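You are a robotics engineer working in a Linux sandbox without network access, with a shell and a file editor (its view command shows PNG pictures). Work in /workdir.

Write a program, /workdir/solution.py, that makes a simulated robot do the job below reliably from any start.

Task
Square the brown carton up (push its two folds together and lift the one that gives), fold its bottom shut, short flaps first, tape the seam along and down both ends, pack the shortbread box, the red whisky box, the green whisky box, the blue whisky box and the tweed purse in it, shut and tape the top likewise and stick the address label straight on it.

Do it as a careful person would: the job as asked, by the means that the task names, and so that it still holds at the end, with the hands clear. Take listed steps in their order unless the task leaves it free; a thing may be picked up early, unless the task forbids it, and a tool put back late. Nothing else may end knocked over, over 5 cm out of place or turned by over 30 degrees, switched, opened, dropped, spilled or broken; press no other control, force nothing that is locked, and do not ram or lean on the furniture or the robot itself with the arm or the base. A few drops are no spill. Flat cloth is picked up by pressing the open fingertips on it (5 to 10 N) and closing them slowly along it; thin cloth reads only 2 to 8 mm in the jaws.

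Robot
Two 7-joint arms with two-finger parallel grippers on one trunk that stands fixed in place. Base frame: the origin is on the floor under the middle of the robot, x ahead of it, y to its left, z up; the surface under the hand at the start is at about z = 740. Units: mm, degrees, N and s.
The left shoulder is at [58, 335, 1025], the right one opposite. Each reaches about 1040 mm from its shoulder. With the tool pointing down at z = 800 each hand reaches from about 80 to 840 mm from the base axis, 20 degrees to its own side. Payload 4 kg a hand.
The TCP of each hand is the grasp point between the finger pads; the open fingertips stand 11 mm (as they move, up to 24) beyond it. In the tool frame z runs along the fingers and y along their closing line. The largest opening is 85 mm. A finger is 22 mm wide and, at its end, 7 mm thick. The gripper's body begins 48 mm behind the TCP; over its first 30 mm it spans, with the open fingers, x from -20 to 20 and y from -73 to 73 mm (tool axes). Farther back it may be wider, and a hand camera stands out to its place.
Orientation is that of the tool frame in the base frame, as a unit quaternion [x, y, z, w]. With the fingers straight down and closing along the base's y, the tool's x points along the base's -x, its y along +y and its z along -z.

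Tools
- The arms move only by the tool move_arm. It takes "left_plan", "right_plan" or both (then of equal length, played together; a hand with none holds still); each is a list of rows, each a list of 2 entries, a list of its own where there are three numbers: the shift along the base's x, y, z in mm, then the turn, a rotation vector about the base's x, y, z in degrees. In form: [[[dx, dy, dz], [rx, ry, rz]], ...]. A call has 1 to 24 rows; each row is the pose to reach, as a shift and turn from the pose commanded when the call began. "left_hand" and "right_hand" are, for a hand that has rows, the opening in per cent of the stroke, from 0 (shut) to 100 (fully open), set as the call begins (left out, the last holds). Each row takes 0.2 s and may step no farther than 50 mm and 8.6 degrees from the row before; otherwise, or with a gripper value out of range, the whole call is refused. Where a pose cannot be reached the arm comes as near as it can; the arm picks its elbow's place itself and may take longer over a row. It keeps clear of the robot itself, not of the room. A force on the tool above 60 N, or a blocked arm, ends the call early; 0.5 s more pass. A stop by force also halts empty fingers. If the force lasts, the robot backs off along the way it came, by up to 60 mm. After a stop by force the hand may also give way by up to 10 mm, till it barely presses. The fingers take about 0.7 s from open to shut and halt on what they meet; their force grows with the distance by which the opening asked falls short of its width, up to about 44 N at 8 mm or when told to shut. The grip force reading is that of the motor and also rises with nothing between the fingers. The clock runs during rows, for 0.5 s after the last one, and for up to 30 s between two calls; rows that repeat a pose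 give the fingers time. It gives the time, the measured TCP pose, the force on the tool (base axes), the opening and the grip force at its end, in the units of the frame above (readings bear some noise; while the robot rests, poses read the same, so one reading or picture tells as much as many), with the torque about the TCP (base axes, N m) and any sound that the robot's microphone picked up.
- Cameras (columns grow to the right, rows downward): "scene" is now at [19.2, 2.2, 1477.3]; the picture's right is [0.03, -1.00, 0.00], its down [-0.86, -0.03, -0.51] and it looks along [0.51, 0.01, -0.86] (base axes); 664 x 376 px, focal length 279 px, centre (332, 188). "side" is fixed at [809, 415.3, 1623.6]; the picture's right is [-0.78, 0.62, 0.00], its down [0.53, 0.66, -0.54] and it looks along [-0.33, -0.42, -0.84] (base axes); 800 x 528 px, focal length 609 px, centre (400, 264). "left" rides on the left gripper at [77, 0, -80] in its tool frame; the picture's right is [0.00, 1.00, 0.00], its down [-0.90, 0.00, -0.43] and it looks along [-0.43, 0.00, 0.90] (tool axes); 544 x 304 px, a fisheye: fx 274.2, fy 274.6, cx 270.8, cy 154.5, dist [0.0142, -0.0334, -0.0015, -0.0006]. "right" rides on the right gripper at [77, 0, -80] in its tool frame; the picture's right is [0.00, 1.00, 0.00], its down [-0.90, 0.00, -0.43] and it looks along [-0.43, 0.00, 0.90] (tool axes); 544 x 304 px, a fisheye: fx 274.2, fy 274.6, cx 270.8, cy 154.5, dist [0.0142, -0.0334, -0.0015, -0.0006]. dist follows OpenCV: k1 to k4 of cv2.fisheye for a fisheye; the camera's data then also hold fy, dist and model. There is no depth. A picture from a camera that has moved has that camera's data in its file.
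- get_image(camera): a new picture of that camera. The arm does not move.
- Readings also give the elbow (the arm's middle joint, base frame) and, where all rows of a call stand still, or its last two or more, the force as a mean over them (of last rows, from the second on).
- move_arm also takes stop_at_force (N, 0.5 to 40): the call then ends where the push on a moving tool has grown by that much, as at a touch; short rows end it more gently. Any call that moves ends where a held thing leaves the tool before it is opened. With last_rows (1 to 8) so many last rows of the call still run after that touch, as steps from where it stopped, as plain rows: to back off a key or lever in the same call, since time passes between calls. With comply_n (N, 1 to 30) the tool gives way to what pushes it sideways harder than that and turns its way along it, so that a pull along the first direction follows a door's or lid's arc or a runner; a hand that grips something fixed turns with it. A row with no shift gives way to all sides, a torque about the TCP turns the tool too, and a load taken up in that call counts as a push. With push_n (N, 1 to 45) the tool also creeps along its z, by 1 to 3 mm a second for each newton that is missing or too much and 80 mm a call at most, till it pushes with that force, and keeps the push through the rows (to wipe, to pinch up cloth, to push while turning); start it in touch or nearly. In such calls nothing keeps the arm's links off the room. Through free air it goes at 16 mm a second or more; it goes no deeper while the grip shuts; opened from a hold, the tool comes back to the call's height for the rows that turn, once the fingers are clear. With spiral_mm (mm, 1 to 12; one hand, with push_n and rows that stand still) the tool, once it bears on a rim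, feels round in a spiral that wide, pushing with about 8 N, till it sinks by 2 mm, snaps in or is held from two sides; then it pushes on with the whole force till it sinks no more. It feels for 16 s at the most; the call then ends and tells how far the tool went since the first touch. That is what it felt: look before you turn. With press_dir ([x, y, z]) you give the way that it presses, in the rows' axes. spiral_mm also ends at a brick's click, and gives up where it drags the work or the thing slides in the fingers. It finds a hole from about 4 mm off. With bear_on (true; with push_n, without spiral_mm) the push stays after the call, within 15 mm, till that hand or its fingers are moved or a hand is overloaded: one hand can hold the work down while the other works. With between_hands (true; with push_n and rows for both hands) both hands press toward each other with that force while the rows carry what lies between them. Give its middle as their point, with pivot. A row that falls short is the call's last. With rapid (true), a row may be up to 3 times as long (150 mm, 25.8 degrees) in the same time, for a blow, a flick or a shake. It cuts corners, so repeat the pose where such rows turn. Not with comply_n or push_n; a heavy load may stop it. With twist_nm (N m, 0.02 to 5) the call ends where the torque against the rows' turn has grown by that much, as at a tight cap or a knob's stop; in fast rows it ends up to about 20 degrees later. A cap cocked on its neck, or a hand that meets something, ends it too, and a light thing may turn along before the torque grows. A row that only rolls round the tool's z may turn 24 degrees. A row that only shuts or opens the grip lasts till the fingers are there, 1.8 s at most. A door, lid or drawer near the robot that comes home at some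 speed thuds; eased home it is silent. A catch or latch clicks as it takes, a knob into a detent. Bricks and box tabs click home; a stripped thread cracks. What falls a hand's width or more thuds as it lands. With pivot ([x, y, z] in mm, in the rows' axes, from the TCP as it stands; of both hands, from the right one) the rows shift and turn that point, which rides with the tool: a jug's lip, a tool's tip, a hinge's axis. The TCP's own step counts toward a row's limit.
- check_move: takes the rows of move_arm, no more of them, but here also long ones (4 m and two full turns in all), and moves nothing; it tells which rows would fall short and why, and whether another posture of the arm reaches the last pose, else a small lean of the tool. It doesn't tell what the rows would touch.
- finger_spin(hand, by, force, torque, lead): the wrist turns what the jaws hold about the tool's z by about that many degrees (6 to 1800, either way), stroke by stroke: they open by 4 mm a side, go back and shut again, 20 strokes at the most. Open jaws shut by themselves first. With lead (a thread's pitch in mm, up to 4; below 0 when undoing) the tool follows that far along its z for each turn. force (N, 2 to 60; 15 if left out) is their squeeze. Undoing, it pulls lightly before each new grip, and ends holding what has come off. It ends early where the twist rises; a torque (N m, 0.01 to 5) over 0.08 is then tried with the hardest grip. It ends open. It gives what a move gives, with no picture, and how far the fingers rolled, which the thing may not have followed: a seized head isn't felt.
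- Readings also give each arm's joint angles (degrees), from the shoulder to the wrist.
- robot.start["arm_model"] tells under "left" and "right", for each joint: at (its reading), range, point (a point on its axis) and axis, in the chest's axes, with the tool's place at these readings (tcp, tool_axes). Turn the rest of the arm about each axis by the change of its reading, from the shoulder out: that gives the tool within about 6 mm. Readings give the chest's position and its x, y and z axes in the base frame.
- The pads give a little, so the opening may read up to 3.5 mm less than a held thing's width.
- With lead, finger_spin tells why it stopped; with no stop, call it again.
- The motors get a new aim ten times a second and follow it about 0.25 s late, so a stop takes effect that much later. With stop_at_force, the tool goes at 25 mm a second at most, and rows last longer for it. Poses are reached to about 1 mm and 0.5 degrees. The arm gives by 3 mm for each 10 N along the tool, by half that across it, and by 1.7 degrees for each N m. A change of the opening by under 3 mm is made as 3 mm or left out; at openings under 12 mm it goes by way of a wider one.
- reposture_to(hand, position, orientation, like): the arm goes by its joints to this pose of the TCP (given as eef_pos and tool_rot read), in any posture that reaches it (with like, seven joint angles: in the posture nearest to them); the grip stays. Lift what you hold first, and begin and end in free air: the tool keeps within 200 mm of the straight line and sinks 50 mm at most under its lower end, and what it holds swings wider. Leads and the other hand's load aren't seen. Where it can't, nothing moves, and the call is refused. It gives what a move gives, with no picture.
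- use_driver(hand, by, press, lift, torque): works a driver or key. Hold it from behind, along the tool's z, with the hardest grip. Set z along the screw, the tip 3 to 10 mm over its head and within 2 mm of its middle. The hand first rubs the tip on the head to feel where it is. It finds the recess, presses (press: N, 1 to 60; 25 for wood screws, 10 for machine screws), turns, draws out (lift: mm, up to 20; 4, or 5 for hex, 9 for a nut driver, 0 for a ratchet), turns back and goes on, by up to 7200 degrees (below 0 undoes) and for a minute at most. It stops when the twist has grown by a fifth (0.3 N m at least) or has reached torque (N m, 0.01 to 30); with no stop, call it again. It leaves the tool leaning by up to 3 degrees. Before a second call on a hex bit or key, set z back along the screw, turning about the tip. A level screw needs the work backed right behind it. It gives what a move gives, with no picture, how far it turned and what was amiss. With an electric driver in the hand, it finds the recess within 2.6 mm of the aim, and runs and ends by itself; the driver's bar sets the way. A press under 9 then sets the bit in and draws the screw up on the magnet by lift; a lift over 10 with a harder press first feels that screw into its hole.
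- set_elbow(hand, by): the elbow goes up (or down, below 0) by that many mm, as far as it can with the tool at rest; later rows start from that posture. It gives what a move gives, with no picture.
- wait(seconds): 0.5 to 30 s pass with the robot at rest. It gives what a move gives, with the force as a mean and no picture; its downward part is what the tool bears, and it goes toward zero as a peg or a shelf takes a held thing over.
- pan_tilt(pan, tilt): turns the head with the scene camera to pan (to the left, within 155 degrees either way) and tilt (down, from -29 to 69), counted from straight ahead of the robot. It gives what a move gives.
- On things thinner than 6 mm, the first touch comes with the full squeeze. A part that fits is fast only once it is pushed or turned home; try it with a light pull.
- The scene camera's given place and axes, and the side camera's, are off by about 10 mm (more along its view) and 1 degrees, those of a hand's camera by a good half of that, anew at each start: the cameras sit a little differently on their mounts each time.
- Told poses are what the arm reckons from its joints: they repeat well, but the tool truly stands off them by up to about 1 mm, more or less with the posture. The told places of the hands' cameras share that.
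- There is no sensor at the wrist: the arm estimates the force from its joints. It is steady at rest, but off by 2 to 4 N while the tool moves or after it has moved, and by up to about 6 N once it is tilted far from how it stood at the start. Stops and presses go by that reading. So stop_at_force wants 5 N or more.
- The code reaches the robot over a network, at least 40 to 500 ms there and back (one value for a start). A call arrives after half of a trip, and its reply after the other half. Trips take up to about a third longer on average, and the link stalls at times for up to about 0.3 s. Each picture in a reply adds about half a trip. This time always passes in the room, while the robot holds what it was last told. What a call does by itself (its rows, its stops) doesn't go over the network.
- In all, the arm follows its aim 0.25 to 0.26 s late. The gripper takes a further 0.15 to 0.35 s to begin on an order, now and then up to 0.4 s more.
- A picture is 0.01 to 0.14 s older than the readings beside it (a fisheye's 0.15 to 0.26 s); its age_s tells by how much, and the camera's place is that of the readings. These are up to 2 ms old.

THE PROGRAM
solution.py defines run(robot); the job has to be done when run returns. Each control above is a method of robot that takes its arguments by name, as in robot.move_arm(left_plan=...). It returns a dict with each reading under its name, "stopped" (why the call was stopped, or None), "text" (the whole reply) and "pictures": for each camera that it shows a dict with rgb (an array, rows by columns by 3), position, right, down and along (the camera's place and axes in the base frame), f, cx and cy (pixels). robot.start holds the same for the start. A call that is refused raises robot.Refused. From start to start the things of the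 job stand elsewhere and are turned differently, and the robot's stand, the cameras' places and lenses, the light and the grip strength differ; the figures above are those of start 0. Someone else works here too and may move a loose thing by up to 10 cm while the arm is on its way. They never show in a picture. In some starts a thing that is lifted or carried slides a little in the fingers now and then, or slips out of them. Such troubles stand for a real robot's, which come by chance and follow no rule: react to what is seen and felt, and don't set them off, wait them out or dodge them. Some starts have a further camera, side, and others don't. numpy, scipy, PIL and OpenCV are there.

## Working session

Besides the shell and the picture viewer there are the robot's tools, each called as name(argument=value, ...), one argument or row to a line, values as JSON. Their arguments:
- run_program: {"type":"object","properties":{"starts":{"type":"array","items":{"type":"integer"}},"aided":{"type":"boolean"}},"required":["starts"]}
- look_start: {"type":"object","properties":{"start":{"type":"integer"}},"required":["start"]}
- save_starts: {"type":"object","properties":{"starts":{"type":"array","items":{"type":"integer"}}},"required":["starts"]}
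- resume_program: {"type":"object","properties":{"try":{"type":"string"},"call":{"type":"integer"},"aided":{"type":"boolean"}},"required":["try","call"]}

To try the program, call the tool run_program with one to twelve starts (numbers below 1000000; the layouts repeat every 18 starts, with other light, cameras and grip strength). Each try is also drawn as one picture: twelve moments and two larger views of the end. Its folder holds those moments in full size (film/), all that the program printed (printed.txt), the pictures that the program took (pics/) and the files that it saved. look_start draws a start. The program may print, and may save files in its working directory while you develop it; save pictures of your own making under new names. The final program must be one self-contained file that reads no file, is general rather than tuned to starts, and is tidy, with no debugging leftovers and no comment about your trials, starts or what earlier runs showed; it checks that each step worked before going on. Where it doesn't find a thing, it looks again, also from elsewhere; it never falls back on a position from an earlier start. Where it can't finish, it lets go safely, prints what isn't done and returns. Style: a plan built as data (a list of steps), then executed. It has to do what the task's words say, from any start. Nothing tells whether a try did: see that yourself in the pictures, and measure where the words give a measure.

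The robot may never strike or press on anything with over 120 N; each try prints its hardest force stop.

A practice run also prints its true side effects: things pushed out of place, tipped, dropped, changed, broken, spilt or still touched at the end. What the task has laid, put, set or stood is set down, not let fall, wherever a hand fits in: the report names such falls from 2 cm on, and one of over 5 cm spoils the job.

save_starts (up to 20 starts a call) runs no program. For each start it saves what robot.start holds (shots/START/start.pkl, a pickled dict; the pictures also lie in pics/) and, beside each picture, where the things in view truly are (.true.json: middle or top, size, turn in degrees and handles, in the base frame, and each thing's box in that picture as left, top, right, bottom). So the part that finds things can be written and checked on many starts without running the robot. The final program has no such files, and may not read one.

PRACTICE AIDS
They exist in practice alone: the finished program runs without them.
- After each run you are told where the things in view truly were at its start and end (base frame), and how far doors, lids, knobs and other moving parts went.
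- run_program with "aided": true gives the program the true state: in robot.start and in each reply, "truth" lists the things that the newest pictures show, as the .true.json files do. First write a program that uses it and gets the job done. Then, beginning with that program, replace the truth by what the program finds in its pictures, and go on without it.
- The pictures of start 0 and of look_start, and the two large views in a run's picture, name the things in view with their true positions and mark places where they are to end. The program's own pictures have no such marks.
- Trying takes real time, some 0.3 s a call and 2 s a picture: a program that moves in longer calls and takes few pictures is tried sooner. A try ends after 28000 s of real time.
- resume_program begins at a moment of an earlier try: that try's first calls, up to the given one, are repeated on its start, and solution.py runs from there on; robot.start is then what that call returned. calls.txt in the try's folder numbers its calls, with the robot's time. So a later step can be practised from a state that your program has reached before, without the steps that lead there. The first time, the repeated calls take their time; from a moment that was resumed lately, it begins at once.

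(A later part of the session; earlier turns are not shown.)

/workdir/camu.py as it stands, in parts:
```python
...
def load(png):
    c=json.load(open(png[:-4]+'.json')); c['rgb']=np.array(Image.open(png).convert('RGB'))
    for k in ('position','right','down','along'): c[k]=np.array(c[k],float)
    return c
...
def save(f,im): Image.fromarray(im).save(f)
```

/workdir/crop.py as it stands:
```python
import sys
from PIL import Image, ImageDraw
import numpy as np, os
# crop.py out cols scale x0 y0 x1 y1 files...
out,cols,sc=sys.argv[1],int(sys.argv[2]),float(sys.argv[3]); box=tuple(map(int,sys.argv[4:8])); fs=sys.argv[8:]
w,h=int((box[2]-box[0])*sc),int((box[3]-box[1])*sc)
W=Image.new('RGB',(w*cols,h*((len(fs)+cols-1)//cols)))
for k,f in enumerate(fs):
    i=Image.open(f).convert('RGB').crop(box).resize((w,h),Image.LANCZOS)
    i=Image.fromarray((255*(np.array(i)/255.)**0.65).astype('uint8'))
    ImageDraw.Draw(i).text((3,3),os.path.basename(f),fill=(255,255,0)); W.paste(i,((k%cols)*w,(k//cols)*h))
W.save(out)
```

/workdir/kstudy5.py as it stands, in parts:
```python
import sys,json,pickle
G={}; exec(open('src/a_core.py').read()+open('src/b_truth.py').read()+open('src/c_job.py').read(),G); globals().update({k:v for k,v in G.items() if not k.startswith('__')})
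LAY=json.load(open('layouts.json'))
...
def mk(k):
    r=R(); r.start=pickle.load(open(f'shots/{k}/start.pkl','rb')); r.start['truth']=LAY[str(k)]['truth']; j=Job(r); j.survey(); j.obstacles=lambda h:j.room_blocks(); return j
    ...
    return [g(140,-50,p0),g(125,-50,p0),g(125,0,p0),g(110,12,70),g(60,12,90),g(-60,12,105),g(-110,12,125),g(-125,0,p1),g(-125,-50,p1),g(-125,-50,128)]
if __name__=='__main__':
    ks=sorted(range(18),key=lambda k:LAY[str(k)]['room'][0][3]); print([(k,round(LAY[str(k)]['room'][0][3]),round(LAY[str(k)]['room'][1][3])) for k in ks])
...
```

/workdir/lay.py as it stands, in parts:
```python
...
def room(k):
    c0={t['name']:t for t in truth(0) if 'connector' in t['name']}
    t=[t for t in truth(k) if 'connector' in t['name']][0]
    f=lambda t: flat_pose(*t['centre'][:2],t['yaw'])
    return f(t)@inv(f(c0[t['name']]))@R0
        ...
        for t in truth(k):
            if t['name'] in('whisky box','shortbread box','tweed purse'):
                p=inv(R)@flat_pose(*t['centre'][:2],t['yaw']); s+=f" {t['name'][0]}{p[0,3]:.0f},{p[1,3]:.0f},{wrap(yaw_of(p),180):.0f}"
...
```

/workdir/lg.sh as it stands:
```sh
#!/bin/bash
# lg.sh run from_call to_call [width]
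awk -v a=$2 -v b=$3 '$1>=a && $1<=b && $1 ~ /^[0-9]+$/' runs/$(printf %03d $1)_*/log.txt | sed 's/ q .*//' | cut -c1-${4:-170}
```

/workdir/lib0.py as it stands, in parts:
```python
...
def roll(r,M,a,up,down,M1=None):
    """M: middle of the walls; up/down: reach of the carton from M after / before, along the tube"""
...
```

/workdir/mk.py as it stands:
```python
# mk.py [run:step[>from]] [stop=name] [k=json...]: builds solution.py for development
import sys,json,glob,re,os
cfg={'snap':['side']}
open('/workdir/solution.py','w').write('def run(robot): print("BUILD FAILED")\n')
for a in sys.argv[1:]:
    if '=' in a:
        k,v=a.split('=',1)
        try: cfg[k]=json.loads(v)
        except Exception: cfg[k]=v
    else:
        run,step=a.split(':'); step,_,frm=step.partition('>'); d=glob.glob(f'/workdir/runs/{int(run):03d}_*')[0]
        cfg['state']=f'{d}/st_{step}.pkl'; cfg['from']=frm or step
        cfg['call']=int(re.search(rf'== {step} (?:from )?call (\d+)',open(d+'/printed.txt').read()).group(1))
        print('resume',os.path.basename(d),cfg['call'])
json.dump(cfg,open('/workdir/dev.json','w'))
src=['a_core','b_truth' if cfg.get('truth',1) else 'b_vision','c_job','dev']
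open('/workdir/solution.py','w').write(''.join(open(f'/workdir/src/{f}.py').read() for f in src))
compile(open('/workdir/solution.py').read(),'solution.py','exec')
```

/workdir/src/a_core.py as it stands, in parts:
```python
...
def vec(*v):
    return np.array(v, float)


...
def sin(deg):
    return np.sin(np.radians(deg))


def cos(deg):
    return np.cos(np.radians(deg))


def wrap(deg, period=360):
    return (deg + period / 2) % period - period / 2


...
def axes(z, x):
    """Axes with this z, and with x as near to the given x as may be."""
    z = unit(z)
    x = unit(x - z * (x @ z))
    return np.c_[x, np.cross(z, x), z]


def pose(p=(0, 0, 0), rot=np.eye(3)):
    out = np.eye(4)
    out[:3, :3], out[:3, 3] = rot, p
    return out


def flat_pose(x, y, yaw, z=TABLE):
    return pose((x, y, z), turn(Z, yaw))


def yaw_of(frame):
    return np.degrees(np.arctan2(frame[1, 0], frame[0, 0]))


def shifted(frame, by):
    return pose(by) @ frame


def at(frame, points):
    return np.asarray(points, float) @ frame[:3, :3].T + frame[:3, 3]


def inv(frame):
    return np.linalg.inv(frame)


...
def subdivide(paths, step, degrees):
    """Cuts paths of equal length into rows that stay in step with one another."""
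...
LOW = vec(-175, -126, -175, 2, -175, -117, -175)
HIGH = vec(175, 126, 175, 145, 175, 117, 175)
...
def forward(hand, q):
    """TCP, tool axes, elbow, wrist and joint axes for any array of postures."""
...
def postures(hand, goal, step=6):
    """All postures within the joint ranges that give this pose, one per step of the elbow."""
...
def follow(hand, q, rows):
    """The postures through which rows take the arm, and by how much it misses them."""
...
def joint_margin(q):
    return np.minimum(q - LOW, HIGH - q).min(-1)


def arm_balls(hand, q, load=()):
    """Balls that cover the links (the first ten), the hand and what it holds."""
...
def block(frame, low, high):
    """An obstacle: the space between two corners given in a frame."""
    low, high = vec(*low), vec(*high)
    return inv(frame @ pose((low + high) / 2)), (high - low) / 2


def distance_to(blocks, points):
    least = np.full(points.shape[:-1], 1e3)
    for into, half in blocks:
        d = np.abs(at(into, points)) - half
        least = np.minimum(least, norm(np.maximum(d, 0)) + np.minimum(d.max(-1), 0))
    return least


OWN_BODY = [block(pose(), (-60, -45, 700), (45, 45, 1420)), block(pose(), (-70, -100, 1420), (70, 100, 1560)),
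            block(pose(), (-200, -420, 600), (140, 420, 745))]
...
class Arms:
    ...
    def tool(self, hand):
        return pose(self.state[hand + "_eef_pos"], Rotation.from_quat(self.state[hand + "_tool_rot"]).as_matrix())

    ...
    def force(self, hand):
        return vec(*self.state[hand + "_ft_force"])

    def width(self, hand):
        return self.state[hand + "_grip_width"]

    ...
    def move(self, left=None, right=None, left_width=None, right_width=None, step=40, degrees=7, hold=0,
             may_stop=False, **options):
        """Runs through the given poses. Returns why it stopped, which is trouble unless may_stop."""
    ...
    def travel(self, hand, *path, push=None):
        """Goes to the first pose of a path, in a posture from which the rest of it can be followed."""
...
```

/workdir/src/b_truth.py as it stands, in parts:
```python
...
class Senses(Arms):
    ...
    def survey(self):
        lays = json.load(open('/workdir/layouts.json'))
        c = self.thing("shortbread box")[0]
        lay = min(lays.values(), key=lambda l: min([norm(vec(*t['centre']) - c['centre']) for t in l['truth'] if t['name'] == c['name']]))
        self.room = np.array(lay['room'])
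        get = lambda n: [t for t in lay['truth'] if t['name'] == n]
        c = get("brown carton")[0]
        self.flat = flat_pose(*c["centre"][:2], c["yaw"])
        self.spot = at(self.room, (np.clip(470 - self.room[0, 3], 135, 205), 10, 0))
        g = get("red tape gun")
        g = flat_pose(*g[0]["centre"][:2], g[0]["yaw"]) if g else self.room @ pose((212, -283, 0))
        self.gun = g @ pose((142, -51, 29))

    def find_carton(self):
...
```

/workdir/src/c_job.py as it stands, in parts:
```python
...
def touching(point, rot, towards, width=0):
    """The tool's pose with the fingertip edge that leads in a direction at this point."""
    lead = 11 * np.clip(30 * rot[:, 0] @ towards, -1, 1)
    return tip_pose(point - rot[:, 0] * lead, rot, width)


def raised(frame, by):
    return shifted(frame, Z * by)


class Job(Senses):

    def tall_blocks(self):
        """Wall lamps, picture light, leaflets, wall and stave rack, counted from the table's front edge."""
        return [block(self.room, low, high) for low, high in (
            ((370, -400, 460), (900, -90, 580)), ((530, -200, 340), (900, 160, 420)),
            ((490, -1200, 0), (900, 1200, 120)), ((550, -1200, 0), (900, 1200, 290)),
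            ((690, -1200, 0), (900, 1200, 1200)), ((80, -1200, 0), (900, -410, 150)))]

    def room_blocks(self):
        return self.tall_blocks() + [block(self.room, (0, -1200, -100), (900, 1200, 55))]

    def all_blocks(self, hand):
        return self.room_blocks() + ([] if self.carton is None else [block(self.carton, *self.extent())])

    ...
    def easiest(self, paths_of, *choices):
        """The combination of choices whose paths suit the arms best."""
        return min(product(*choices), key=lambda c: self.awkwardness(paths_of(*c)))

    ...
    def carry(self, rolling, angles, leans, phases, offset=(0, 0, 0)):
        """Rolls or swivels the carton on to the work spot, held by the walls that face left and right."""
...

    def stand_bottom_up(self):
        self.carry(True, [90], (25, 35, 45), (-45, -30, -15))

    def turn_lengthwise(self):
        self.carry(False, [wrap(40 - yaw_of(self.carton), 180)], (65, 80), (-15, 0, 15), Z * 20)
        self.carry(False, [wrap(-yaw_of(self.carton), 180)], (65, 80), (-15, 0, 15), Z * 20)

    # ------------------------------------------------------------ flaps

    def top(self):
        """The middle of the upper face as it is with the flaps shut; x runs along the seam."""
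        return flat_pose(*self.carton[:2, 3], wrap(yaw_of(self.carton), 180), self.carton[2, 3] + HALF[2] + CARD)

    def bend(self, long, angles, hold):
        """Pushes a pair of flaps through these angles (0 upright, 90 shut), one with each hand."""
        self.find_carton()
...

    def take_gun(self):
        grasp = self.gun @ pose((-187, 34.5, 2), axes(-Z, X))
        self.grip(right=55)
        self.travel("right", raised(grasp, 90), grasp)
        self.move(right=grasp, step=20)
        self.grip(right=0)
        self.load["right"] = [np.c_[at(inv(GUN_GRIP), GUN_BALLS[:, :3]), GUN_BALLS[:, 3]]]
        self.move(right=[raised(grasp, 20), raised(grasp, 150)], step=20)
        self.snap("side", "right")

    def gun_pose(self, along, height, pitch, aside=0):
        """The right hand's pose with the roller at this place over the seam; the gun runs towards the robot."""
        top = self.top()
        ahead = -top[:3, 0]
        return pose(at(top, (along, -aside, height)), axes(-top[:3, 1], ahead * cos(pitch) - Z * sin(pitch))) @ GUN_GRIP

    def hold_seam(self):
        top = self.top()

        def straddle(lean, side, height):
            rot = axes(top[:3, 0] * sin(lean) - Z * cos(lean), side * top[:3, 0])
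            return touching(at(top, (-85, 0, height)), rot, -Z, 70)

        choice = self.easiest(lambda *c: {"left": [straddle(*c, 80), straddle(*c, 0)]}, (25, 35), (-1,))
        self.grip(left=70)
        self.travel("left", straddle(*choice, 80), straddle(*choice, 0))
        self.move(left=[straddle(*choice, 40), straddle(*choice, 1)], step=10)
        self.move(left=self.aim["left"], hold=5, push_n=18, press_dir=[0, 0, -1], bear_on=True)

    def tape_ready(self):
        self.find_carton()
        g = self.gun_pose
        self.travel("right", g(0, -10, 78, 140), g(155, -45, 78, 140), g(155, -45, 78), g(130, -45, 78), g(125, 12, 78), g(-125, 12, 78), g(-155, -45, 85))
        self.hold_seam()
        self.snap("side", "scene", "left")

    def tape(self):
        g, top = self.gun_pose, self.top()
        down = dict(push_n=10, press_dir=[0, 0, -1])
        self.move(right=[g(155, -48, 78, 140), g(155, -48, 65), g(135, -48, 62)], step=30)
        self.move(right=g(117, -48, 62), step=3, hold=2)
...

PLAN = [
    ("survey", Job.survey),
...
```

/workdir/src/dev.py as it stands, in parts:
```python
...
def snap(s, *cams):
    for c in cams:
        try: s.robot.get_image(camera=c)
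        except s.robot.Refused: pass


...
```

View /workdir/v/a.png

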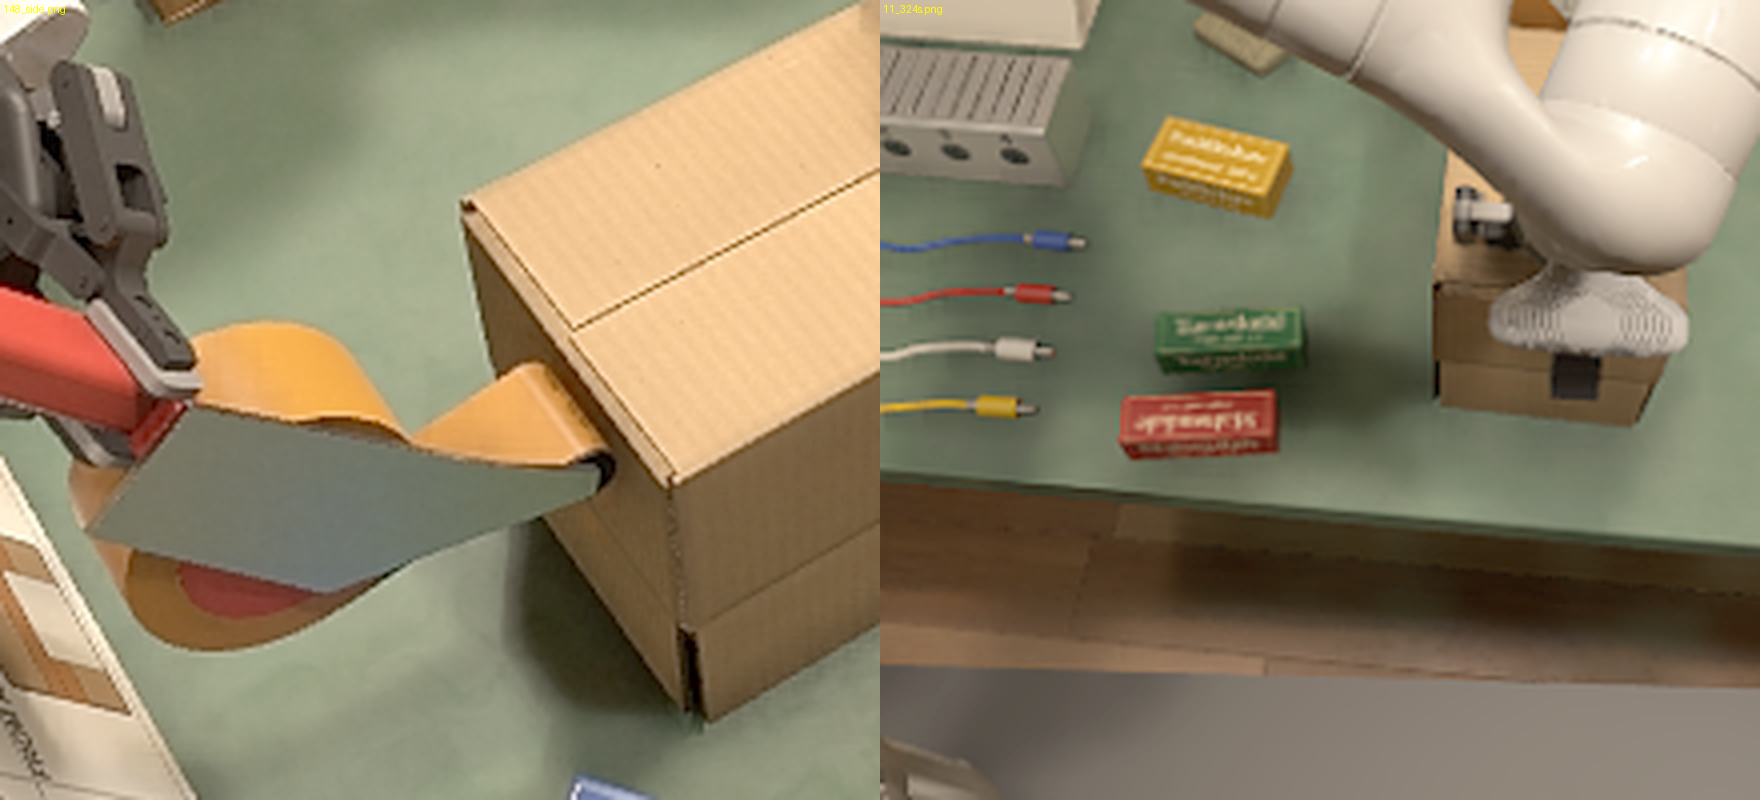

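```bash
cd /workdir && grep -E '^1(0[0-9]|1[0-3]) ' runs/035_start0/log.txt | awk '{print $1,$5,$6,$NF}'; grep -E '^1(0[0-9]|1[0-9]|2[0-9]) ' runs/032_start0/log.txt | awk '{print $1,$5,$6,$NF}' | head -8; python - <<'E'
from kstudy5 import *
j=mk(0)
print(forward('right',vec(*eval(open('runs/035_start0/log.txt').read().split('\n')[-4].split()[-1])))[2:4])
E
```

```text
100 r752,-72,993 F1,-1,0 -16,83,-56,34,-30,78,-118
101 r741,-72,988 F1,-1,-1 -18,82,-56,39,-30,76,-118
102 r739,-72,988 F2,-1,0 -18,82,-56,40,-30,75,-117
103 r737,-73,997 F3,-2,-3 -18,81,-56,41,-31,75,-117
104 r735,-73,997 F6,-2,-3 -18,81,-56,42,-31,75,-117
105 r735,-72,1006 F6,-2,-5 -19,80,-56,42,-31,74,-117
106 r734,-73,1006 F7,-2,-3 -19,80,-56,42,-31,74,-117
107 r733,-72,1013 F8,-1,-7 -19,79,-56,43,-31,74,-117
108 r732,-72,1014 F10,-1,-6 -19,79,-56,44,-31,74,-117
109 r730,-73,1016 F7,-2,-16 -19,78,-56,44,-31,73,-117
110 r728,-72,1017 F8,-1,-13 -20,78,-56,45,-31,73,-117
111 r724,-74,1021 F9,-1,-16 -20,76,-56,46,-29,73,-118
113 r689,-66,1116 F2,-1,-1 -25,68,-62,57,-34,67,-105
100 r723,-71,1022 F2,-2,-2 -22,77,-60,50,-29,68,-106
101 r706,-71,1023 F5,-1,-2 -24,76,-60,56,-29,65,-104
103 r706,-71,1061 F6,-3,-4 -24,72,-60,55,-30,66,-107
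105 r640,-67,1113 F3,-1,-3 -33,65,-68,74,-30,55,-92
106 r637,-66,1114 F4,0,-4 -33,65,-69,75,-30,54,-91
107 r637,-66,1110 F3,-2,5 -33,65,-69,75,-31,54,-91
109 r519,-60,1119 F4,-1,7 -46,61,-79,102,-35,37,-74
110 r494,-58,1118 F3,-2,5 -48,61,-81,107,-37,35,-73
(array([ 446.78172109, -470.77703364, 1112.4892395 ]), array([ 738.44858933, -380.79971407, 1037.11099371]))
```

```bash
cd /workdir
cat > kstudy7.py <<'E'
from kstudy5 import *
from multiprocessing import Pool
GB=vec((0,4,0,30),(-50,30,0,36),(-104,60,0,58),(-235,34,0,18),(-283,34,0,18))
def blocks(j): return OWN_BODY+[block(j.room,l,h) for l,h in (((375,-400,462),(900,-100,580)),((535,-170,352),(900,130,400)),((500,-1200,0),(900,1200,70)),((530,-1200,0),(900,1200,150)),((560,-1200,0),(900,1200,270)),((690,-1200,0),(900,1200,1200)),((80,-1200,0),(900,-410,148)),((0,-1200,-100),(900,1200,0)),((380,-420,0),(900,-220,78)))]
def path(j,topz,d,y,psi,beta,p0,p1):
    c=at(j.room,(d,y,0)); top=flat_pose(c[0],c[1],psi,topz)
    grip=pose((-192,34.5,2),axes(vec(-sin(beta),0,-cos(beta)),-X))
    g=lambda a,h,p: pose(at(top,(a,0,h)),axes(-top[:3,1],-top[:3,0]*cos(p)-Z*sin(p)))@grip
    return [g(132,-50,p0),g(125,-5,p0),g(118,10,p0+15),g(100,12,75),g(0,12,90),g(-95,12,110),g(-118,10,125),g(-125,-5,p1),g(-125,-50,p1),g(-130,-50,128)],[np.c_[at(inv(grip),GB[:,:3]),GB[:,3]]]
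def ev(j,P,load):
    q=postures('right',P[0],12)
    if not len(q): return -99,''
    tr,miss=follow('right',q,subdivide([P],60,14)[0])
    jm=joint_margin(tr).min(0); c,r=arm_balls('right',tr,load)
    D=distance_to(blocks(j),c)-r; cl=D.min((0,2))
    sc=np.minimum(jm*2,cl)-5*np.maximum(0,miss-3); i=sc.argmax()
    m=np.minimum(tr[:,i]-LOW,HIGH-tr[:,i]).min(0)
    return sc[i],f"J{m.argmin()+1}={jm[i]:.0f} c{cl[i]:.0f}@{D[:,i].min(0).argmin()}"
def free(j,k,d,y,psi):
    c=at(j.room,(d,y,0)); b=[block(flat_pose(c[0],c[1],psi),(-113,-78,0),(113,78,100))]
    for t in LAY[str(k)]['truth']:
        if t['name'] in ('whisky box','shortbread box','tweed purse'):
            F=flat_pose(*t['centre'][:2],t['yaw']); s=t['size']
            if distance_to(b,at(F,[(s[0]/2*a,s[1]/2*e,10) for a in (-1,0,1) for e in (-1,1)])).min()<12: return False
    return True
def one(a):
    k,topz=a; j=mk(k); res=[]
    for d,y,psi,b in product((150,185,220,255) if topz>900 else (150,200,250,300),(-50,10,70) if topz>900 else (-50,30,110),(10,-5,-20,-40),(22,36) if topz>900 else (5,20)):
        if topz>900 and not free(j,k,d,y,psi): continue
        res.append((*ev(j,*path(j,topz,d,y,psi,b,42,145)),d,y,psi,b))
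    res.sort(reverse=True)
    return f"{k} {j.room[:2,3].round()} {topz} "+' | '.join('%.0f %s d%d y%d psi%d b%d'%r for r in res[:2])
if __name__=='__main__':
    with Pool(2) as p:
        for l in p.imap(one,[(k,z) for z in (919,847) for k in (10,12,17,1,0,13,5,4,15,7,2,9,3)]): print(l,flush=True)
E
OMP_NUM_THREADS=1 timeout 570 python kstudy7.py
```

```text
10 [201.  93.] 919 21 J4=13 c21@18 d150 y70 psi-20 b36 | 19 J4=15 c19@26 d150 y70 psi10 b36
12 [248. -79.] 919 7 J4=10 c7@26 d255 y70 psi-40 b36 | 4 J4=2 c7@26 d255 y70 psi-40 b22
17 [251.  65.] 919 28 J4=14 c30@5 d150 y70 psi-20 b36 | 16 J4=14 c16@26 d150 y70 psi-5 b36
1 [252.   9.] 919 14 J6=9 c14@26 d185 y70 psi10 b36 | 13 J4=13 c13@26 d150 y70 psi10 b36
0 [258. -50.] 919 18 J4=11 c18@26 d150 y70 psi10 b36 | 12 J6=9 c12@26 d185 y70 psi10 b36
13 [259.  18.] 919 15 J4=9 c15@26 d150 y70 psi-5 b36 | 15 J4=8 c30@5 d150 y70 psi-20 b36
5 [260.  32.] 919 19 J4=17 c19@26 d150 y70 psi10 b36 | 16 J4=8 c25@26 d150 y70 psi-20 b36
4 [274. 127.] 919 35 J4=18 c42@26 d150 y70 psi-20 b22 | 32 J6=16 c42@26 d150 y70 psi-20 b36
15 [299. -13.] 919 38 J4=20 c38@8 d150 y70 psi10 b36 | 23 J6=12 c23@26 d185 y70 psi-40 b36
7 [310. -83.] 919 34 J4=19 c34@8 d150 y70 psi10 b36 | 18 J4=9 c35@26 d150 y70 psi10 b22
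2 [319. 133.] 919 39 J4=22 c39@26 d150 y70 psi-20 b22 | 39 J6=21 c39@26 d150 y70 psi-20 b36
9 [366.  72.] 919 28 J4=14 c30@26 d150 y70 psi10 b36 | 25 J4=15 c25@26 d150 y70 psi-20 b22
3 [369. -93.] 919 41 J5=30 c41@8 d150 y70 psi10 b36 | 24 J4=12 c25@26 d185 y70 psi-40 b36
10 [201.  93.] 847 8 J4=9 c8@17 d150 y110 psi10 b20 | -1 J6=13 c-1@24 d250 y110 psi-40 b20
12 [248. -79.] 847 5 J6=4 c5@5 d250 y110 psi-40 b20 | -1 J4=3 c-1@8 d250 y110 psi-40 b5
17 [251.  65.] 847 21 J6=11 c21@8 d200 y110 psi-40 b20 | 21 J6=10 c22@8 d150 y110 psi-20 b20
1 [252.   9.] 847 3 J4=2 c14@5 d150 y110 psi-20 b20 | 3 J6=2 c24@24 d200 y110 psi-40 b20
0 [258. -50.] 847 3 J4=4 c3@17 d150 y110 psi10 b20 | -0 J6=-0 c1@5 d200 y110 psi-40 b20
13 [259.  18.] 847 11 J4=6 c18@18 d150 y110 psi-20 b20 | 11 J6=5 c24@24 d200 y110 psi-40 b20
5 [260.  32.] 847 12 J4=6 c13@5 d150 y110 psi-20 b20 | 12 J6=6 c24@24 d200 y110 psi-40 b20
4 [274. 127.] 847 24 J6=13 c24@24 d150 y110 psi-20 b20 | 24 J4=28 c24@24 d200 y110 psi-40 b5
15 [299. -13.] 847 17 J4=8 c21@8 d200 y110 psi-40 b5 | 12 J6=6 c24@24 d200 y110 psi-40 b20
7 [310. -83.] 847 8 J6=4 c24@24 d200 y110 psi-40 b20 | 2 J4=12 c2@17 d150 y110 psi10 b20
2 [319. 133.] 847 24 J6=27 c24@24 d200 y110 psi-40 b20 | 24 J6=19 c24@24 d150 y110 psi-40 b20
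9 [366.  72.] 847 24 J6=17 c24@24 d150 y110 psi-40 b20 | 24 J4=22 c24@24 d150 y110 psi-20 b20
3 [369. -93.] 847 22 J4=11 c24@24 d200 y110 psi-40 b20 | 11 J4=5 c24@24 d150 y110 psi-40 b20
```

```bash
cd /workdir && cat > kstudy8.py <<'E'
from kstudy7 import *
def one(a):
    k,topz=a; j=mk(k); res=[]
    for d,y,psi,b in product((130,180,230,280),(110,180,250),(0,-20,-40,-60),(-7,8,20)):
        res.append((*ev(j,*path(j,topz,d,y,psi,b,45,140)),d,y,psi,b))
    res.sort(reverse=True)
    return f"{k} {j.room[:2,3].round()} "+' | '.join('%.0f %s d%d y%d p%d b%d'%r for r in res[:3]+[r for r in res if r[-1]==-7][:1])
if __name__=='__main__':
    with Pool(2) as p:
        for l in p.imap(one,[(k,847) for k in (10,12,17,1,0,4,7,2,9,3)]): print(l,flush=True)
E
OMP_NUM_THREADS=1 timeout 570 python kstudy8.py
```

```text
10 [201.  93.] 24 J6=34 c24@22 d180 y250 p-20 b8 | 24 J2=27 c24@22 d130 y250 p0 b20 | 24 J6=27 c24@22 d180 y250 p-20 b20 | 24 J4=22 c24@22 d180 y180 p-40 b-7
12 [248. -79.] 24 J6=13 c24@22 d180 y250 p-20 b20 | 24 J4=18 c24@22 d280 y250 p-60 b-7 | 24 J4=13 c24@22 d280 y180 p-60 b-7 | 24 J4=18 c24@22 d280 y250 p-60 b-7
17 [251.  65.] 24 J6=14 c24@22 d130 y250 p0 b20 | 24 J4=31 c24@22 d230 y180 p-40 b-7 | 24 J6=33 c24@22 d180 y250 p-40 b8 | 24 J4=31 c24@22 d230 y180 p-40 b-7
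1 [252.   9.] 24 J6=16 c24@22 d180 y250 p-40 b20 | 24 J4=26 c24@22 d180 y250 p-40 b8 | 24 J4=14 c24@22 d230 y180 p-60 b-7 | 24 J4=14 c24@22 d230 y180 p-60 b-7
0 [258. -50.] 24 J4=18 c24@22 d280 y180 p-60 b-7 | 24 J4=17 c24@22 d230 y250 p-60 b-7 | 24 J6=22 c24@22 d280 y250 p-60 b8 | 24 J4=18 c24@22 d280 y180 p-60 b-7
4 [274. 127.] 24 J6=24 c24@22 d130 y250 p0 b20 | 24 J2=32 c24@22 d180 y250 p-20 b8 | 24 J6=37 c24@22 d180 y250 p-20 b20 | 24 J2=33 c24@22 d180 y250 p-20 b-7
7 [310. -83.] 24 J4=15 c24@22 d180 y250 p-60 b-7 | 24 J6=18 c24@22 d180 y250 p-40 b8 | 24 J6=13 c24@22 d180 y250 p-60 b8 | 24 J4=15 c24@22 d180 y250 p-60 b-7
2 [319. 133.] 24 J6=30 c24@22 d180 y110 p-20 b20 | 24 J4=27 c24@22 d180 y110 p-20 b8 | 24 J2=44 c24@22 d130 y250 p-20 b8 | 24 J4=38 c24@22 d280 y110 p-60 b-7
9 [366.  72.] 24 J2=34 c24@22 d130 y250 p-20 b-7 | 24 J6=25 c24@22 d130 y250 p-20 b20 | 24 J4=34 c24@22 d280 y250 p-60 b20 | 24 J2=34 c24@22 d130 y250 p-20 b-7
3 [369. -93.] 24 J6=21 c24@22 d180 y250 p-40 b-7 | 24 J6=14 c24@22 d130 y250 p-20 b20 | 24 J6=31 c24@22 d230 y250 p-60 b8 | 24 J6=21 c24@22 d180 y250 p-40 b-7
```

```bash
cd /workdir
python - <<'E'
s=open('src/c_job.py').read()
a=s.index('    def tall_blocks'); b=s.index('    def all_blocks')
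s=s[:a]+'''    def tall_blocks(self):
        """Wall lamps, picture light, leaflets, wall, stave rack and label stand, from the table's front edge."""
        return [block(self.room, low, high) for low, high in (
            ((372, -400, 460), (900, -95, 580)), ((535, -180, 350), (900, 140, 410)),
            ((500, -1200, 0), (900, 1200, 70)), ((530, -1200, 0), (900, 1200, 150)),
            ((560, -1200, 0), (900, 1200, 275)), ((690, -1200, 0), (900, 1200, 1200)),
            ((80, -1200, 0), (900, -410, 148)), ((370, -430, 0), (900, -210, 78)))]

    def room_blocks(self):
        return self.tall_blocks() + [block(self.room, (0, -1200, -100), (900, 1200, 45))]

'''+s[b:]
a=s.index('    def turn_lengthwise'); b=s.index('    # ------------------------------------------------------------ flaps')
s=s[:a]+'''    def turn_lengthwise(self):
        self.spot, yaw = at(self.room, (150, 70, 0)), 10
        for left in range(int(abs(wrap(yaw - yaw_of(self.carton), 180)) // 52), -1, -1):
            self.carry(False, [wrap(yaw - yaw_of(self.carton), 180) / (left + 1)], (65, 80), (-15, 0, 15), Z * 20)

'''+s[b:]
a=s.index('    def take_gun'); b=s.index('PLAN = [')
s=s[:a]+'''    def take_gun(self):
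        tilt = 36
        grasp = self.gun @ gun_grip(tilt + 6)
        self.grip(right=55)
        self.travel("right", grasp @ pose((0, 0, -90)), grasp)
        self.move(right=grasp, step=20)
        self.grip(right=0)
        self.snap("side", "right")
        self.in_hand = gun_grip(tilt)
        self.load["right"] = [np.c_[at(inv(self.in_hand), GUN_BALLS[:, :3]), GUN_BALLS[:, 3]]]
        self.move(right=[raised(grasp, 20), raised(grasp, 150)], step=20)
        self.snap("side", "right")

    def gun_pose(self, along, height, pitch, aside=0):
        """The right hand's pose with the roller at this place over the seam; the gun runs towards the robot."""
        top = self.top()
        ahead = -top[:3, 0]
        return pose(at(top, (along, -aside, height)), axes(-top[:3, 1], ahead * cos(pitch) - Z * sin(pitch))) @ self.in_hand

    def roller(self):
        return (inv(self.top()) @ self.tool("right") @ inv(self.in_hand))[[0, 2], 3]

    def hold_seam(self):
        top = self.top()

        def straddle(lean, side, height):
            rot = axes(top[:3, 0] * sin(lean) - Z * cos(lean), side * top[:3, 0])
            return touching(at(top, (-85, 0, height)), rot, -Z, 70)

        choice = self.easiest(lambda *c: {"left": [straddle(*c, 80), straddle(*c, 0)]}, (15, 25, 35), (-1,))
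        self.grip(left=70)
        self.travel("left", straddle(*choice, 80), straddle(*choice, 0))
        self.move(left=[straddle(*choice, 40), straddle(*choice, 1)], step=10)
        self.move(left=self.aim["left"], hold=5, push_n=18, press_dir=[0, 0, -1], bear_on=True)

    def tape_ready(self):
        self.find_carton()
        g = self.gun_pose
        self.travel("right", g(150, 40, 60, 60), g(140, -50, 48), g(125, 0, 48), g(100, 12, 75), g(-95, 12, 110), g(-125, 0, 140), g(-125, -50, 140))
        self.hold_seam()
        self.snap("side", "right")

    def roll_on(self, facing, *steps):
        """Rolls the gun through steps (on, down, pitch), pressed on a face tilted so far from the top."""
        start = self.roller()
        down = -self.top()[:3, 0] * sin(facing) - Z * cos(facing)
        rows = [self.gun_pose(start[0] + a, start[1] + h, pitch) for a, h, pitch in steps]
        self.move(right=rows, step=5, degrees=3, hold=2, push_n=10, press_dir=down.tolist())
        print(facing, self.roller(), self.force("right"), self.state["right_torque"], self.width("right"))

    def tape(self):
        g, top = self.gun_pose, self.top()
        self.find_carton()
        self.move(right=[g(150, 10, 52), g(140, -50, 48)], step=30)
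        self.move(right=g(126, -50, 48), step=4, hold=1)
        self.roll_on(90, *[(0, 0, 48)] * 6)
        self.snap("side")
        self.roll_on(90, (0, 44, 48))
        self.roll_on(70, (-2.5, 7, 54))
        self.roll_on(45, (-5, 5, 62))
        self.roll_on(20, (-7, 2.5, 70))
        self.snap("side")
        self.roll_on(0, (-30, 0, 80), (-5 - self.roller()[0], 0, 85))
        rot = axes(-top[:3, 1] * sin(35) - Z * cos(35), -top[:3, 0])
        hold = touching(at(top, (0, 55, 0)), rot, -Z)
        self.move(left=raised(self.aim["left"], 25), step=15)
        self.move(left=[shifted(self.aim["left"], top[:3, 1] * 90), shifted(hold, top[:3, 1] * 20 + Z * 25), raised(hold, 8)], left_width=0)
        self.move(left=raised(hold, 3), hold=6, push_n=18, press_dir=[0, 0, -1], bear_on=True)
        self.roll_on(0, (-70 - self.roller()[0], 0, 95), (-108 - self.roller()[0], 0, 115))
        self.snap("side")
        self.roll_on(-20, (-7, -2.5, 124))
        self.roll_on(-45, (-5, -5, 133))
        self.roll_on(-70, (-2.5, -7, 141))
        self.roll_on(-90, (0, -50 - self.roller()[1], 141))
        self.snap("side", "scene", "right")
        for pitch in (135, 130, 125, 120):
            self.roll_on(-90, (0, 0, pitch))
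        self.move(right=[g(-150, -45, 120), g(-150, 20, 110)], step=8)
        self.snap("side", "scene")


def gun_grip(tilt):
    """The hand's pose on the gun's handle, leaning over towards the roll."""
    return pose((-192, 34.5, 2), axes(vec(-sin(tilt), 0, -cos(tilt)), -X))


GUN_BALLS = vec((0, 4, 0, 30), (-50, 30, 0, 36), (-104, 60, 0, 58), (-235, 34, 0, 18), (-283, 34, 0, 18))


'''+s[b:]
open('src/c_job.py','w').write(s)
E
python mk.py; python mock.py -v +lengthwise +long1 +gun1 +ready1 +tape1 0 | tail -1 | cut -c1-900; grep == runs/027_start0/printed.txt
```

```text
0 t=424 cpu=5  lengthwise{arms=79 Jl=25 rooml=156 tabl=167 Jr=15 roomr=76 tabr=167} long1{arms=25 Jl=26 rooml=156 tabl=208 Jr=17 roomr=95 tabr=208} gun1{arms=29 Jr=10 roomr=-45 tabr=46} ready1{arms=58 Jr=10 roomr=-18 tabr=150 Jl=34 rooml=77 tabl=225} tape1{arms=-20 Jr=9 roomr=22 tabr=53 Jl=22 rooml=137 tabl=193}
== short1 from call 36 t=114
== lengthwise from call 46 t=165
== long1 from call 71 t=224
== END call 80
```

```bash
cd /workdir && python mk.py 27:lengthwise gun=1
```

```text
resume 027_start0 46
```

resume_program(
  try="027_start0",
  call=46,
  aided=true,
)

```text
start 0: the program ran to its end; ended at 284 s after 46 calls; force stops 0; side effects: none; picture: runs/036_start0/film.png
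truly, at the start (base frame, mm): brown carton middle [483.0, -17.0, 742.0], turned -86.0 degrees; shortbread box middle [566.0, 215.0, 758.0], turned -105.0 degrees; brown carton inside top [439.0, -21.0, 818.0], turned -86.0 degrees; whisky box middle [333.0, 197.0, 758.0], turned 94.0 degrees; whisky box middle [403.0, 183.0, 758.0], turned -85.0 degrees; whisky box middle [678.0, 57.0, 758.0], turned -149.0 degrees; tweed purse middle [722.0, 212.0, 752.0], turned 54.0 degrees; address label middle [710.0, -386.0, 815.0], turned -101.0 degrees; brown carton back bottom flap middle [406.0, -173.0, 751.0], turned to 0.0 degrees (shut 90.0, open 0.0); brown carton back wall middle [495.0, -167.0, 751.0], turned to 178.0 degrees (shut 90.0, open 0.0); blue connector middle [495.0, 341.0, 748.0], turned 176.0 degrees; red connector middle [445.0, 344.0, 748.0], turned 176.0 degrees; white connector middle [395.0, 347.0, 748.0], turned 176.0 degrees; brown carton back top flap middle [583.0, -160.0, 751.0], turned to 0.0 degrees (shut 90.0, open 0.0); yellow connector middle [348.0, 350.0, 748.0], turned 176.0 degrees; red tape gun middle [486.0, -361.0, 769.0], turned -9.0 degrees
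truly, at the end (base frame, mm): brown carton middle [404.0, 96.0, 866.0], turned -174.0 degrees; shortbread box middle [566.0, 215.0, 758.0], turned -105.0 degrees; brown carton inside top [412.0, 19.0, 911.0], turned -174.0 degrees; whisky box middle [333.0, 197.0, 758.0], turned 94.0 degrees; whisky box middle [404.0, 194.0, 758.0], turned -81.0 degrees; whisky box middle [678.0, 57.0, 758.0], turned -149.0 degrees; tweed purse middle [722.0, 212.0, 752.0], turned 54.0 degrees; address label middle [710.0, -386.0, 815.0], turned -101.0 degrees; red tape gun middle [492.0, -369.0, 769.0], turned -1.0 degrees; brown carton front bottom flap middle [407.0, 66.0, 941.0], turned to 51.9 degrees (shut 90.0, open 0.0); oak stave middle [458.0, -487.0, 815.0], turned -4.0 degrees; brown carton back bottom flap middle [420.0, -28.0, 942.0], turned to 50.1 degrees (shut 90.0, open 0.0); oak stave middle [522.0, -491.0, 815.0], turned -4.0 degrees; oak stave middle [455.0, -524.0, 815.0], turned -4.0 degrees; brown carton right bottom flap middle [340.0, 12.0, 913.0], turned to 90.0 degrees (shut 90.0, open 0.0); brown carton left bottom flap middle [487.0, 27.0, 915.0], turned to 87.8 degrees (shut 90.0, open 0.0)
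truly, parts that move: brown carton back bottom flap turns from 90 (shut) to 0 (open) degrees: 0 at the start, 0 to 86.4 on the way, 50.1 at the end; brown carton back wall turns from 90 (shut) to 0 (open) degrees: 178 at the start, 87.6 to 178 on the way, 89 at the end; brown carton back top flap turns from 90 (shut) to 0 (open) degrees: 0 at the start, -0.1 to 0.3 on the way, -0.1 at the end; brown carton left wall turns from 90 (shut) to 0 (open) degrees: 90.3 at the start, 89.8 to 92.4 on the way, 91 at the end; brown carton right wall turns from 90 (shut) to 0 (open) degrees: 90.3 at the start, 89.8 to 92.4 on the way, 91 at the end; brown carton right bottom flap turns from 90 (shut) to 0 (open) degrees: -0 at the start, -0 to 148.4 on the way, 90 at the end; brown carton left bottom flap turns from 90 (shut) to 0 (open) degrees: 0 at the start, 0 to 141.8 on the way, 87.8 at the end; brown carton left top flap turns from 90 (shut) to 0 (open) degrees: 0 at the start, 0 to 0.8 on the way, 0.8 at the end
== lengthwise from call 46 t=165
carton off [0. 4.] 0.0
carton off [-2.1 -1.7] -2.0
== long1 from call 71 t=220
carton off [-4.2 -1.8] -3.0
== gun1 from call 81 t=258
91 ['stopped in row 3 (right hand): the held thing left the tool']
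TROUBLE stopped in row 3 (right hand): the held thing left the tool; the commanded pose is now the measured one [839, 676, 296]
```

```bash
cd /workdir && ./lg.sh 36 84 95 250 | cut -d' ' -f1,5-; ls runs/036_start0/pics | grep png | tail -4; python mont.py v/a.png 3 $(ls runs/036_start0/pics/*.png | tail -3) 2>&1 | tail -1; cat mont.py | head -5
```

```text
84 r418,-460,964 F2,1,1 w55 Bb50 C[404,96,866]y-174t90 Fb52 Lb88 Rb90 
85 r382,-333,878 F1,2,0 w55 Bb50 C[404,96,866]y-174t90 Fb52 G[486,-361,769]y-9t0 Lb88 Rb90 Rw91 
86 r494,-379,838 F0,1,1 w55 Bb50 C[404,96,866]y-174t90 Fb52 G[486,-361,769]y-9t0 Lb88 Rb90 
87 r433,-368,778 F-6,1,13 w62 Bb50 C[404,96,866]y-174t90 Fb52 G[490,-360,769]y-7t0 Lb88 Rb90 
88 r436,-371,779 F1,-2,18 w35 Bb50 C[404,96,866]y-174t90 Fb52 G[492,-362,769]y-6t0 Lb88 Rb90 
91 r434,-370,816 F0,1,0 w35 Bb50 C[404,96,866]y-174t90 Fb52 G[492,-369,769]y-1t0 Lb88 Rb90 ['stopped in row 3 (right hand): the held thing left the tool']
110_side.png
119_side.png
120_right.png
122_side.png
ValueError: could not convert string to float: 'runs/036_start0/pics/119_side.png'
import sys,glob,os
from PIL import Image, ImageDraw
# mont.py out cols scale files...
out,cols,sc=sys.argv[1],int(sys.argv[2]),float(sys.argv[3]); fs=sys.argv[4:]
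ims=[Image.open(f).convert('RGB') for f in fs]
```

```bash
cd /workdir && python crop.py v/b.png 1 3.5 170 40 400 220 runs/036_start0/pics/119_side.png;  python - <<'E'
from PIL import Image
a=Image.open('/workdir/v/b.png');b=Image.open('/workdir/runs/036_start0/pics/120_right.png').resize((816,456))
W=Image.new('RGB',(1625,630));W.paste(a,(0,0));W.paste(b,(807,0));W.save('/workdir/v/a.png')
E
```

```text
(no output)
```

View /workdir/v/a.png

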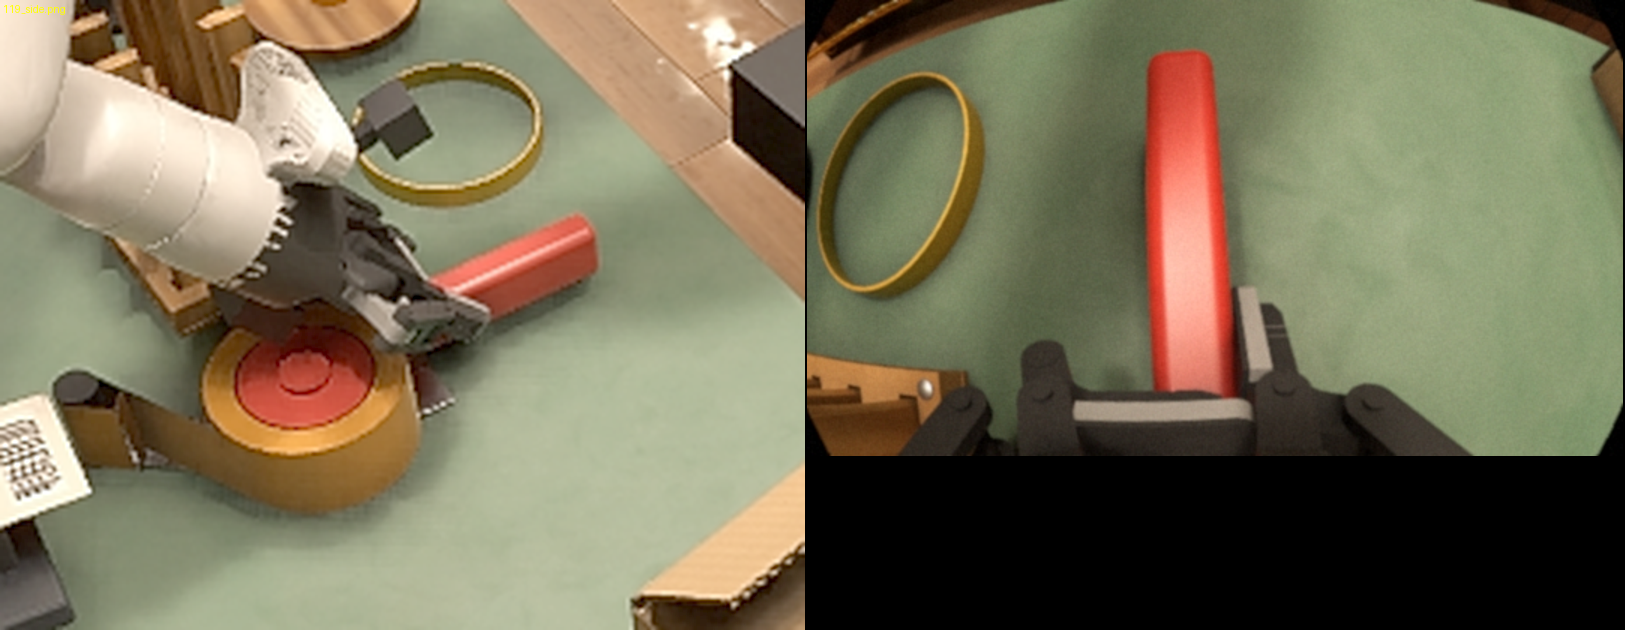

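```bash
cd /workdir && sed -i 's/self.travel("right", grasp @ pose((0, 0, -90)), grasp)/self.travel("right", raised(grasp, 100), grasp)/; s/self.grip(right=55)/self.grip(right=42)/; s/return pose((-192, 34.5, 2), axes(vec(-sin(tilt)/return pose((-196, 34.5, 2), axes(vec(-sin(tilt)/' src/c_job.py && python mk.py 36:gun1 gun=1
```

```text
resume 036_start0 81
```

resume_program(
  try="036_start0",
  call=81,
  aided=true,
)

```text
start 0: the program ran to its end; ended at 297 s after 19 calls; force stops 0; side effects: tape gun is still touched; picture: runs/037_start0/film.png
truly, at the start (base frame, mm): brown carton middle [483.0, -17.0, 742.0], turned -86.0 degrees; shortbread box middle [566.0, 215.0, 758.0], turned -105.0 degrees; brown carton inside top [439.0, -21.0, 818.0], turned -86.0 degrees; whisky box middle [333.0, 197.0, 758.0], turned 94.0 degrees; whisky box middle [403.0, 183.0, 758.0], turned -85.0 degrees; whisky box middle [678.0, 57.0, 758.0], turned -149.0 degrees; tweed purse middle [722.0, 212.0, 752.0], turned 54.0 degrees; address label middle [710.0, -386.0, 815.0], turned -101.0 degrees; brown carton back bottom flap middle [406.0, -173.0, 751.0], turned to 0.0 degrees (shut 90.0, open 0.0); brown carton back wall middle [495.0, -167.0, 751.0], turned to 178.0 degrees (shut 90.0, open 0.0); blue connector middle [495.0, 341.0, 748.0], turned 176.0 degrees; red connector middle [445.0, 344.0, 748.0], turned 176.0 degrees; white connector middle [395.0, 347.0, 748.0], turned 176.0 degrees; brown carton back top flap middle [583.0, -160.0, 751.0], turned to 0.0 degrees (shut 90.0, open 0.0); yellow connector middle [348.0, 350.0, 748.0], turned 176.0 degrees; red tape gun middle [486.0, -361.0, 769.0], turned -9.0 degrees
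truly, at the end (base frame, mm): brown carton middle [404.0, 96.0, 866.0], turned -174.0 degrees; shortbread box middle [566.0, 215.0, 758.0], turned -105.0 degrees; brown carton inside top [412.0, 19.0, 911.0], turned -174.0 degrees; whisky box middle [333.0, 197.0, 758.0], turned 94.0 degrees; whisky box middle [404.0, 194.0, 758.0], turned -81.0 degrees; whisky box middle [678.0, 57.0, 758.0], turned -149.0 degrees; tweed purse middle [722.0, 212.0, 752.0], turned 54.0 degrees; address label middle [710.0, -386.0, 815.0], turned -101.0 degrees; red tape gun middle [527.0, -671.0, 1466.0], turned 68.0 degrees; brown carton front bottom flap middle [407.0, 66.0, 941.0], turned to 51.9 degrees (shut 90.0, open 0.0); brown carton back bottom flap middle [420.0, -28.0, 942.0], turned to 50.1 degrees (shut 90.0, open 0.0); brown carton right bottom flap middle [340.0, 12.0, 913.0], turned to 90.0 degrees (shut 90.0, open 0.0); brown carton left bottom flap middle [487.0, 27.0, 915.0], turned to 87.8 degrees (shut 90.0, open 0.0); brown carton right wall middle [302.0, 7.0, 866.0], turned to 91.0 degrees (shut 90.0, open 0.0); brown carton left wall middle [525.0, 31.0, 866.0], turned to 91.0 degrees (shut 90.0, open 0.0); brown carton back wall middle [423.0, -57.0, 866.0], turned to 89.0 degrees (shut 90.0, open 0.0)
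truly, parts that move: brown carton back bottom flap turns from 90 (shut) to 0 (open) degrees: 0 at the start, 0 to 86.4 on the way, 50.1 at the end; brown carton back wall turns from 90 (shut) to 0 (open) degrees: 178 at the start, 87.6 to 178 on the way, 89 at the end; brown carton back top flap turns from 90 (shut) to 0 (open) degrees: 0 at the start, -0.1 to 0.3 on the way, -0.1 at the end; brown carton left bottom flap turns from 90 (shut) to 0 (open) degrees: 86 at the start, 85.9 to 89.6 on the way, 87.8 at the end; brown carton right bottom flap turns from 90 (shut) to 0 (open) degrees: 90.2 at the start, 90 to 90.2 on the way, 90 at the end; brown carton front bottom flap turns from 90 (shut) to 0 (open) degrees: 0 at the start, 0 to 89 on the way, 51.9 at the end; brown carton right wall turns from 90 (shut) to 0 (open) degrees: 89.8 at the start, 89.8 to 92.4 on the way, 91 at the end; brown carton left wall turns from 90 (shut) to 0 (open) degrees: 89.8 at the start, 89.8 to 92.4 on the way, 91 at the end
== gun1 from call 81 t=258
== ready1 from call 95 t=286
carton off [ 2.3 12.1] 1.0
TROUBLE it found no way there; nothing moved [839, 704, 400, 380, 387]
```

```bash
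cd /workdir && grep -E '^(8[2-9]|9[0-9]|10[0-9]) ' runs/037_start0/log.txt | sed 's/C\[[^ ]*//; s/[BFLR][bw]-*[0-9]* //g' | cut -d' ' -f1,5- | sed 's/ q [^ ]* / /'; python crop.py v/a.png 2 1.5 0 0 544 304 $(ls runs/037_start0/pics/*right.png)
```

```text
82 r415,-61,1044 F0,1,0 w42   -21,28,-68,93,11,64,-130
83 r643,-197,1004 F1,-1,2 w42   -27,31,-35,95,-29,34,-86
84 r652,-674,959 F2,2,0 w42   -34,32,-3,100,-67,3,-44
85 r350,-438,1112 F2,2,-1 w42   -49,22,-73,91,-143,-108,-55
86 r72,-209,983 F0,2,0 w42   -10,78,-107,125,-163,-84,-28
87 r430,-370,871 F0,1,0 w42  G[486,-361,769]y-9t0  -30,61,-49,74,-155,-101,-30
88 r430,-368,776 F-3,0,16 w42  G[486,-361,769]y-9t0  -28,69,-45,77,-150,-91,-29
89 r431,-368,774 F-1,1,10 w22  G[488,-360,769]y-9t0  -28,69,-45,77,-150,-91,-29
92 r430,-368,921 F1,2,-5 w22  G[487,-359,912]y-9t3  -29,57,-48,72,-158,-107,-28
96 r357,-281,897 F1,0,-5 w22  G[412,-262,891]y1t20  -38,71,-76,89,-154,-99,-38
97 r380,-499,1035 F0,2,-5 w22  G[435,-503,1053]y-15t50  -44,28,-57,94,-138,-97,-59
98 r496,-717,1450 F2,0,-5 w22  G[527,-670,1466]y68t110  -33,2,-15,83,-98,-49,-29
```

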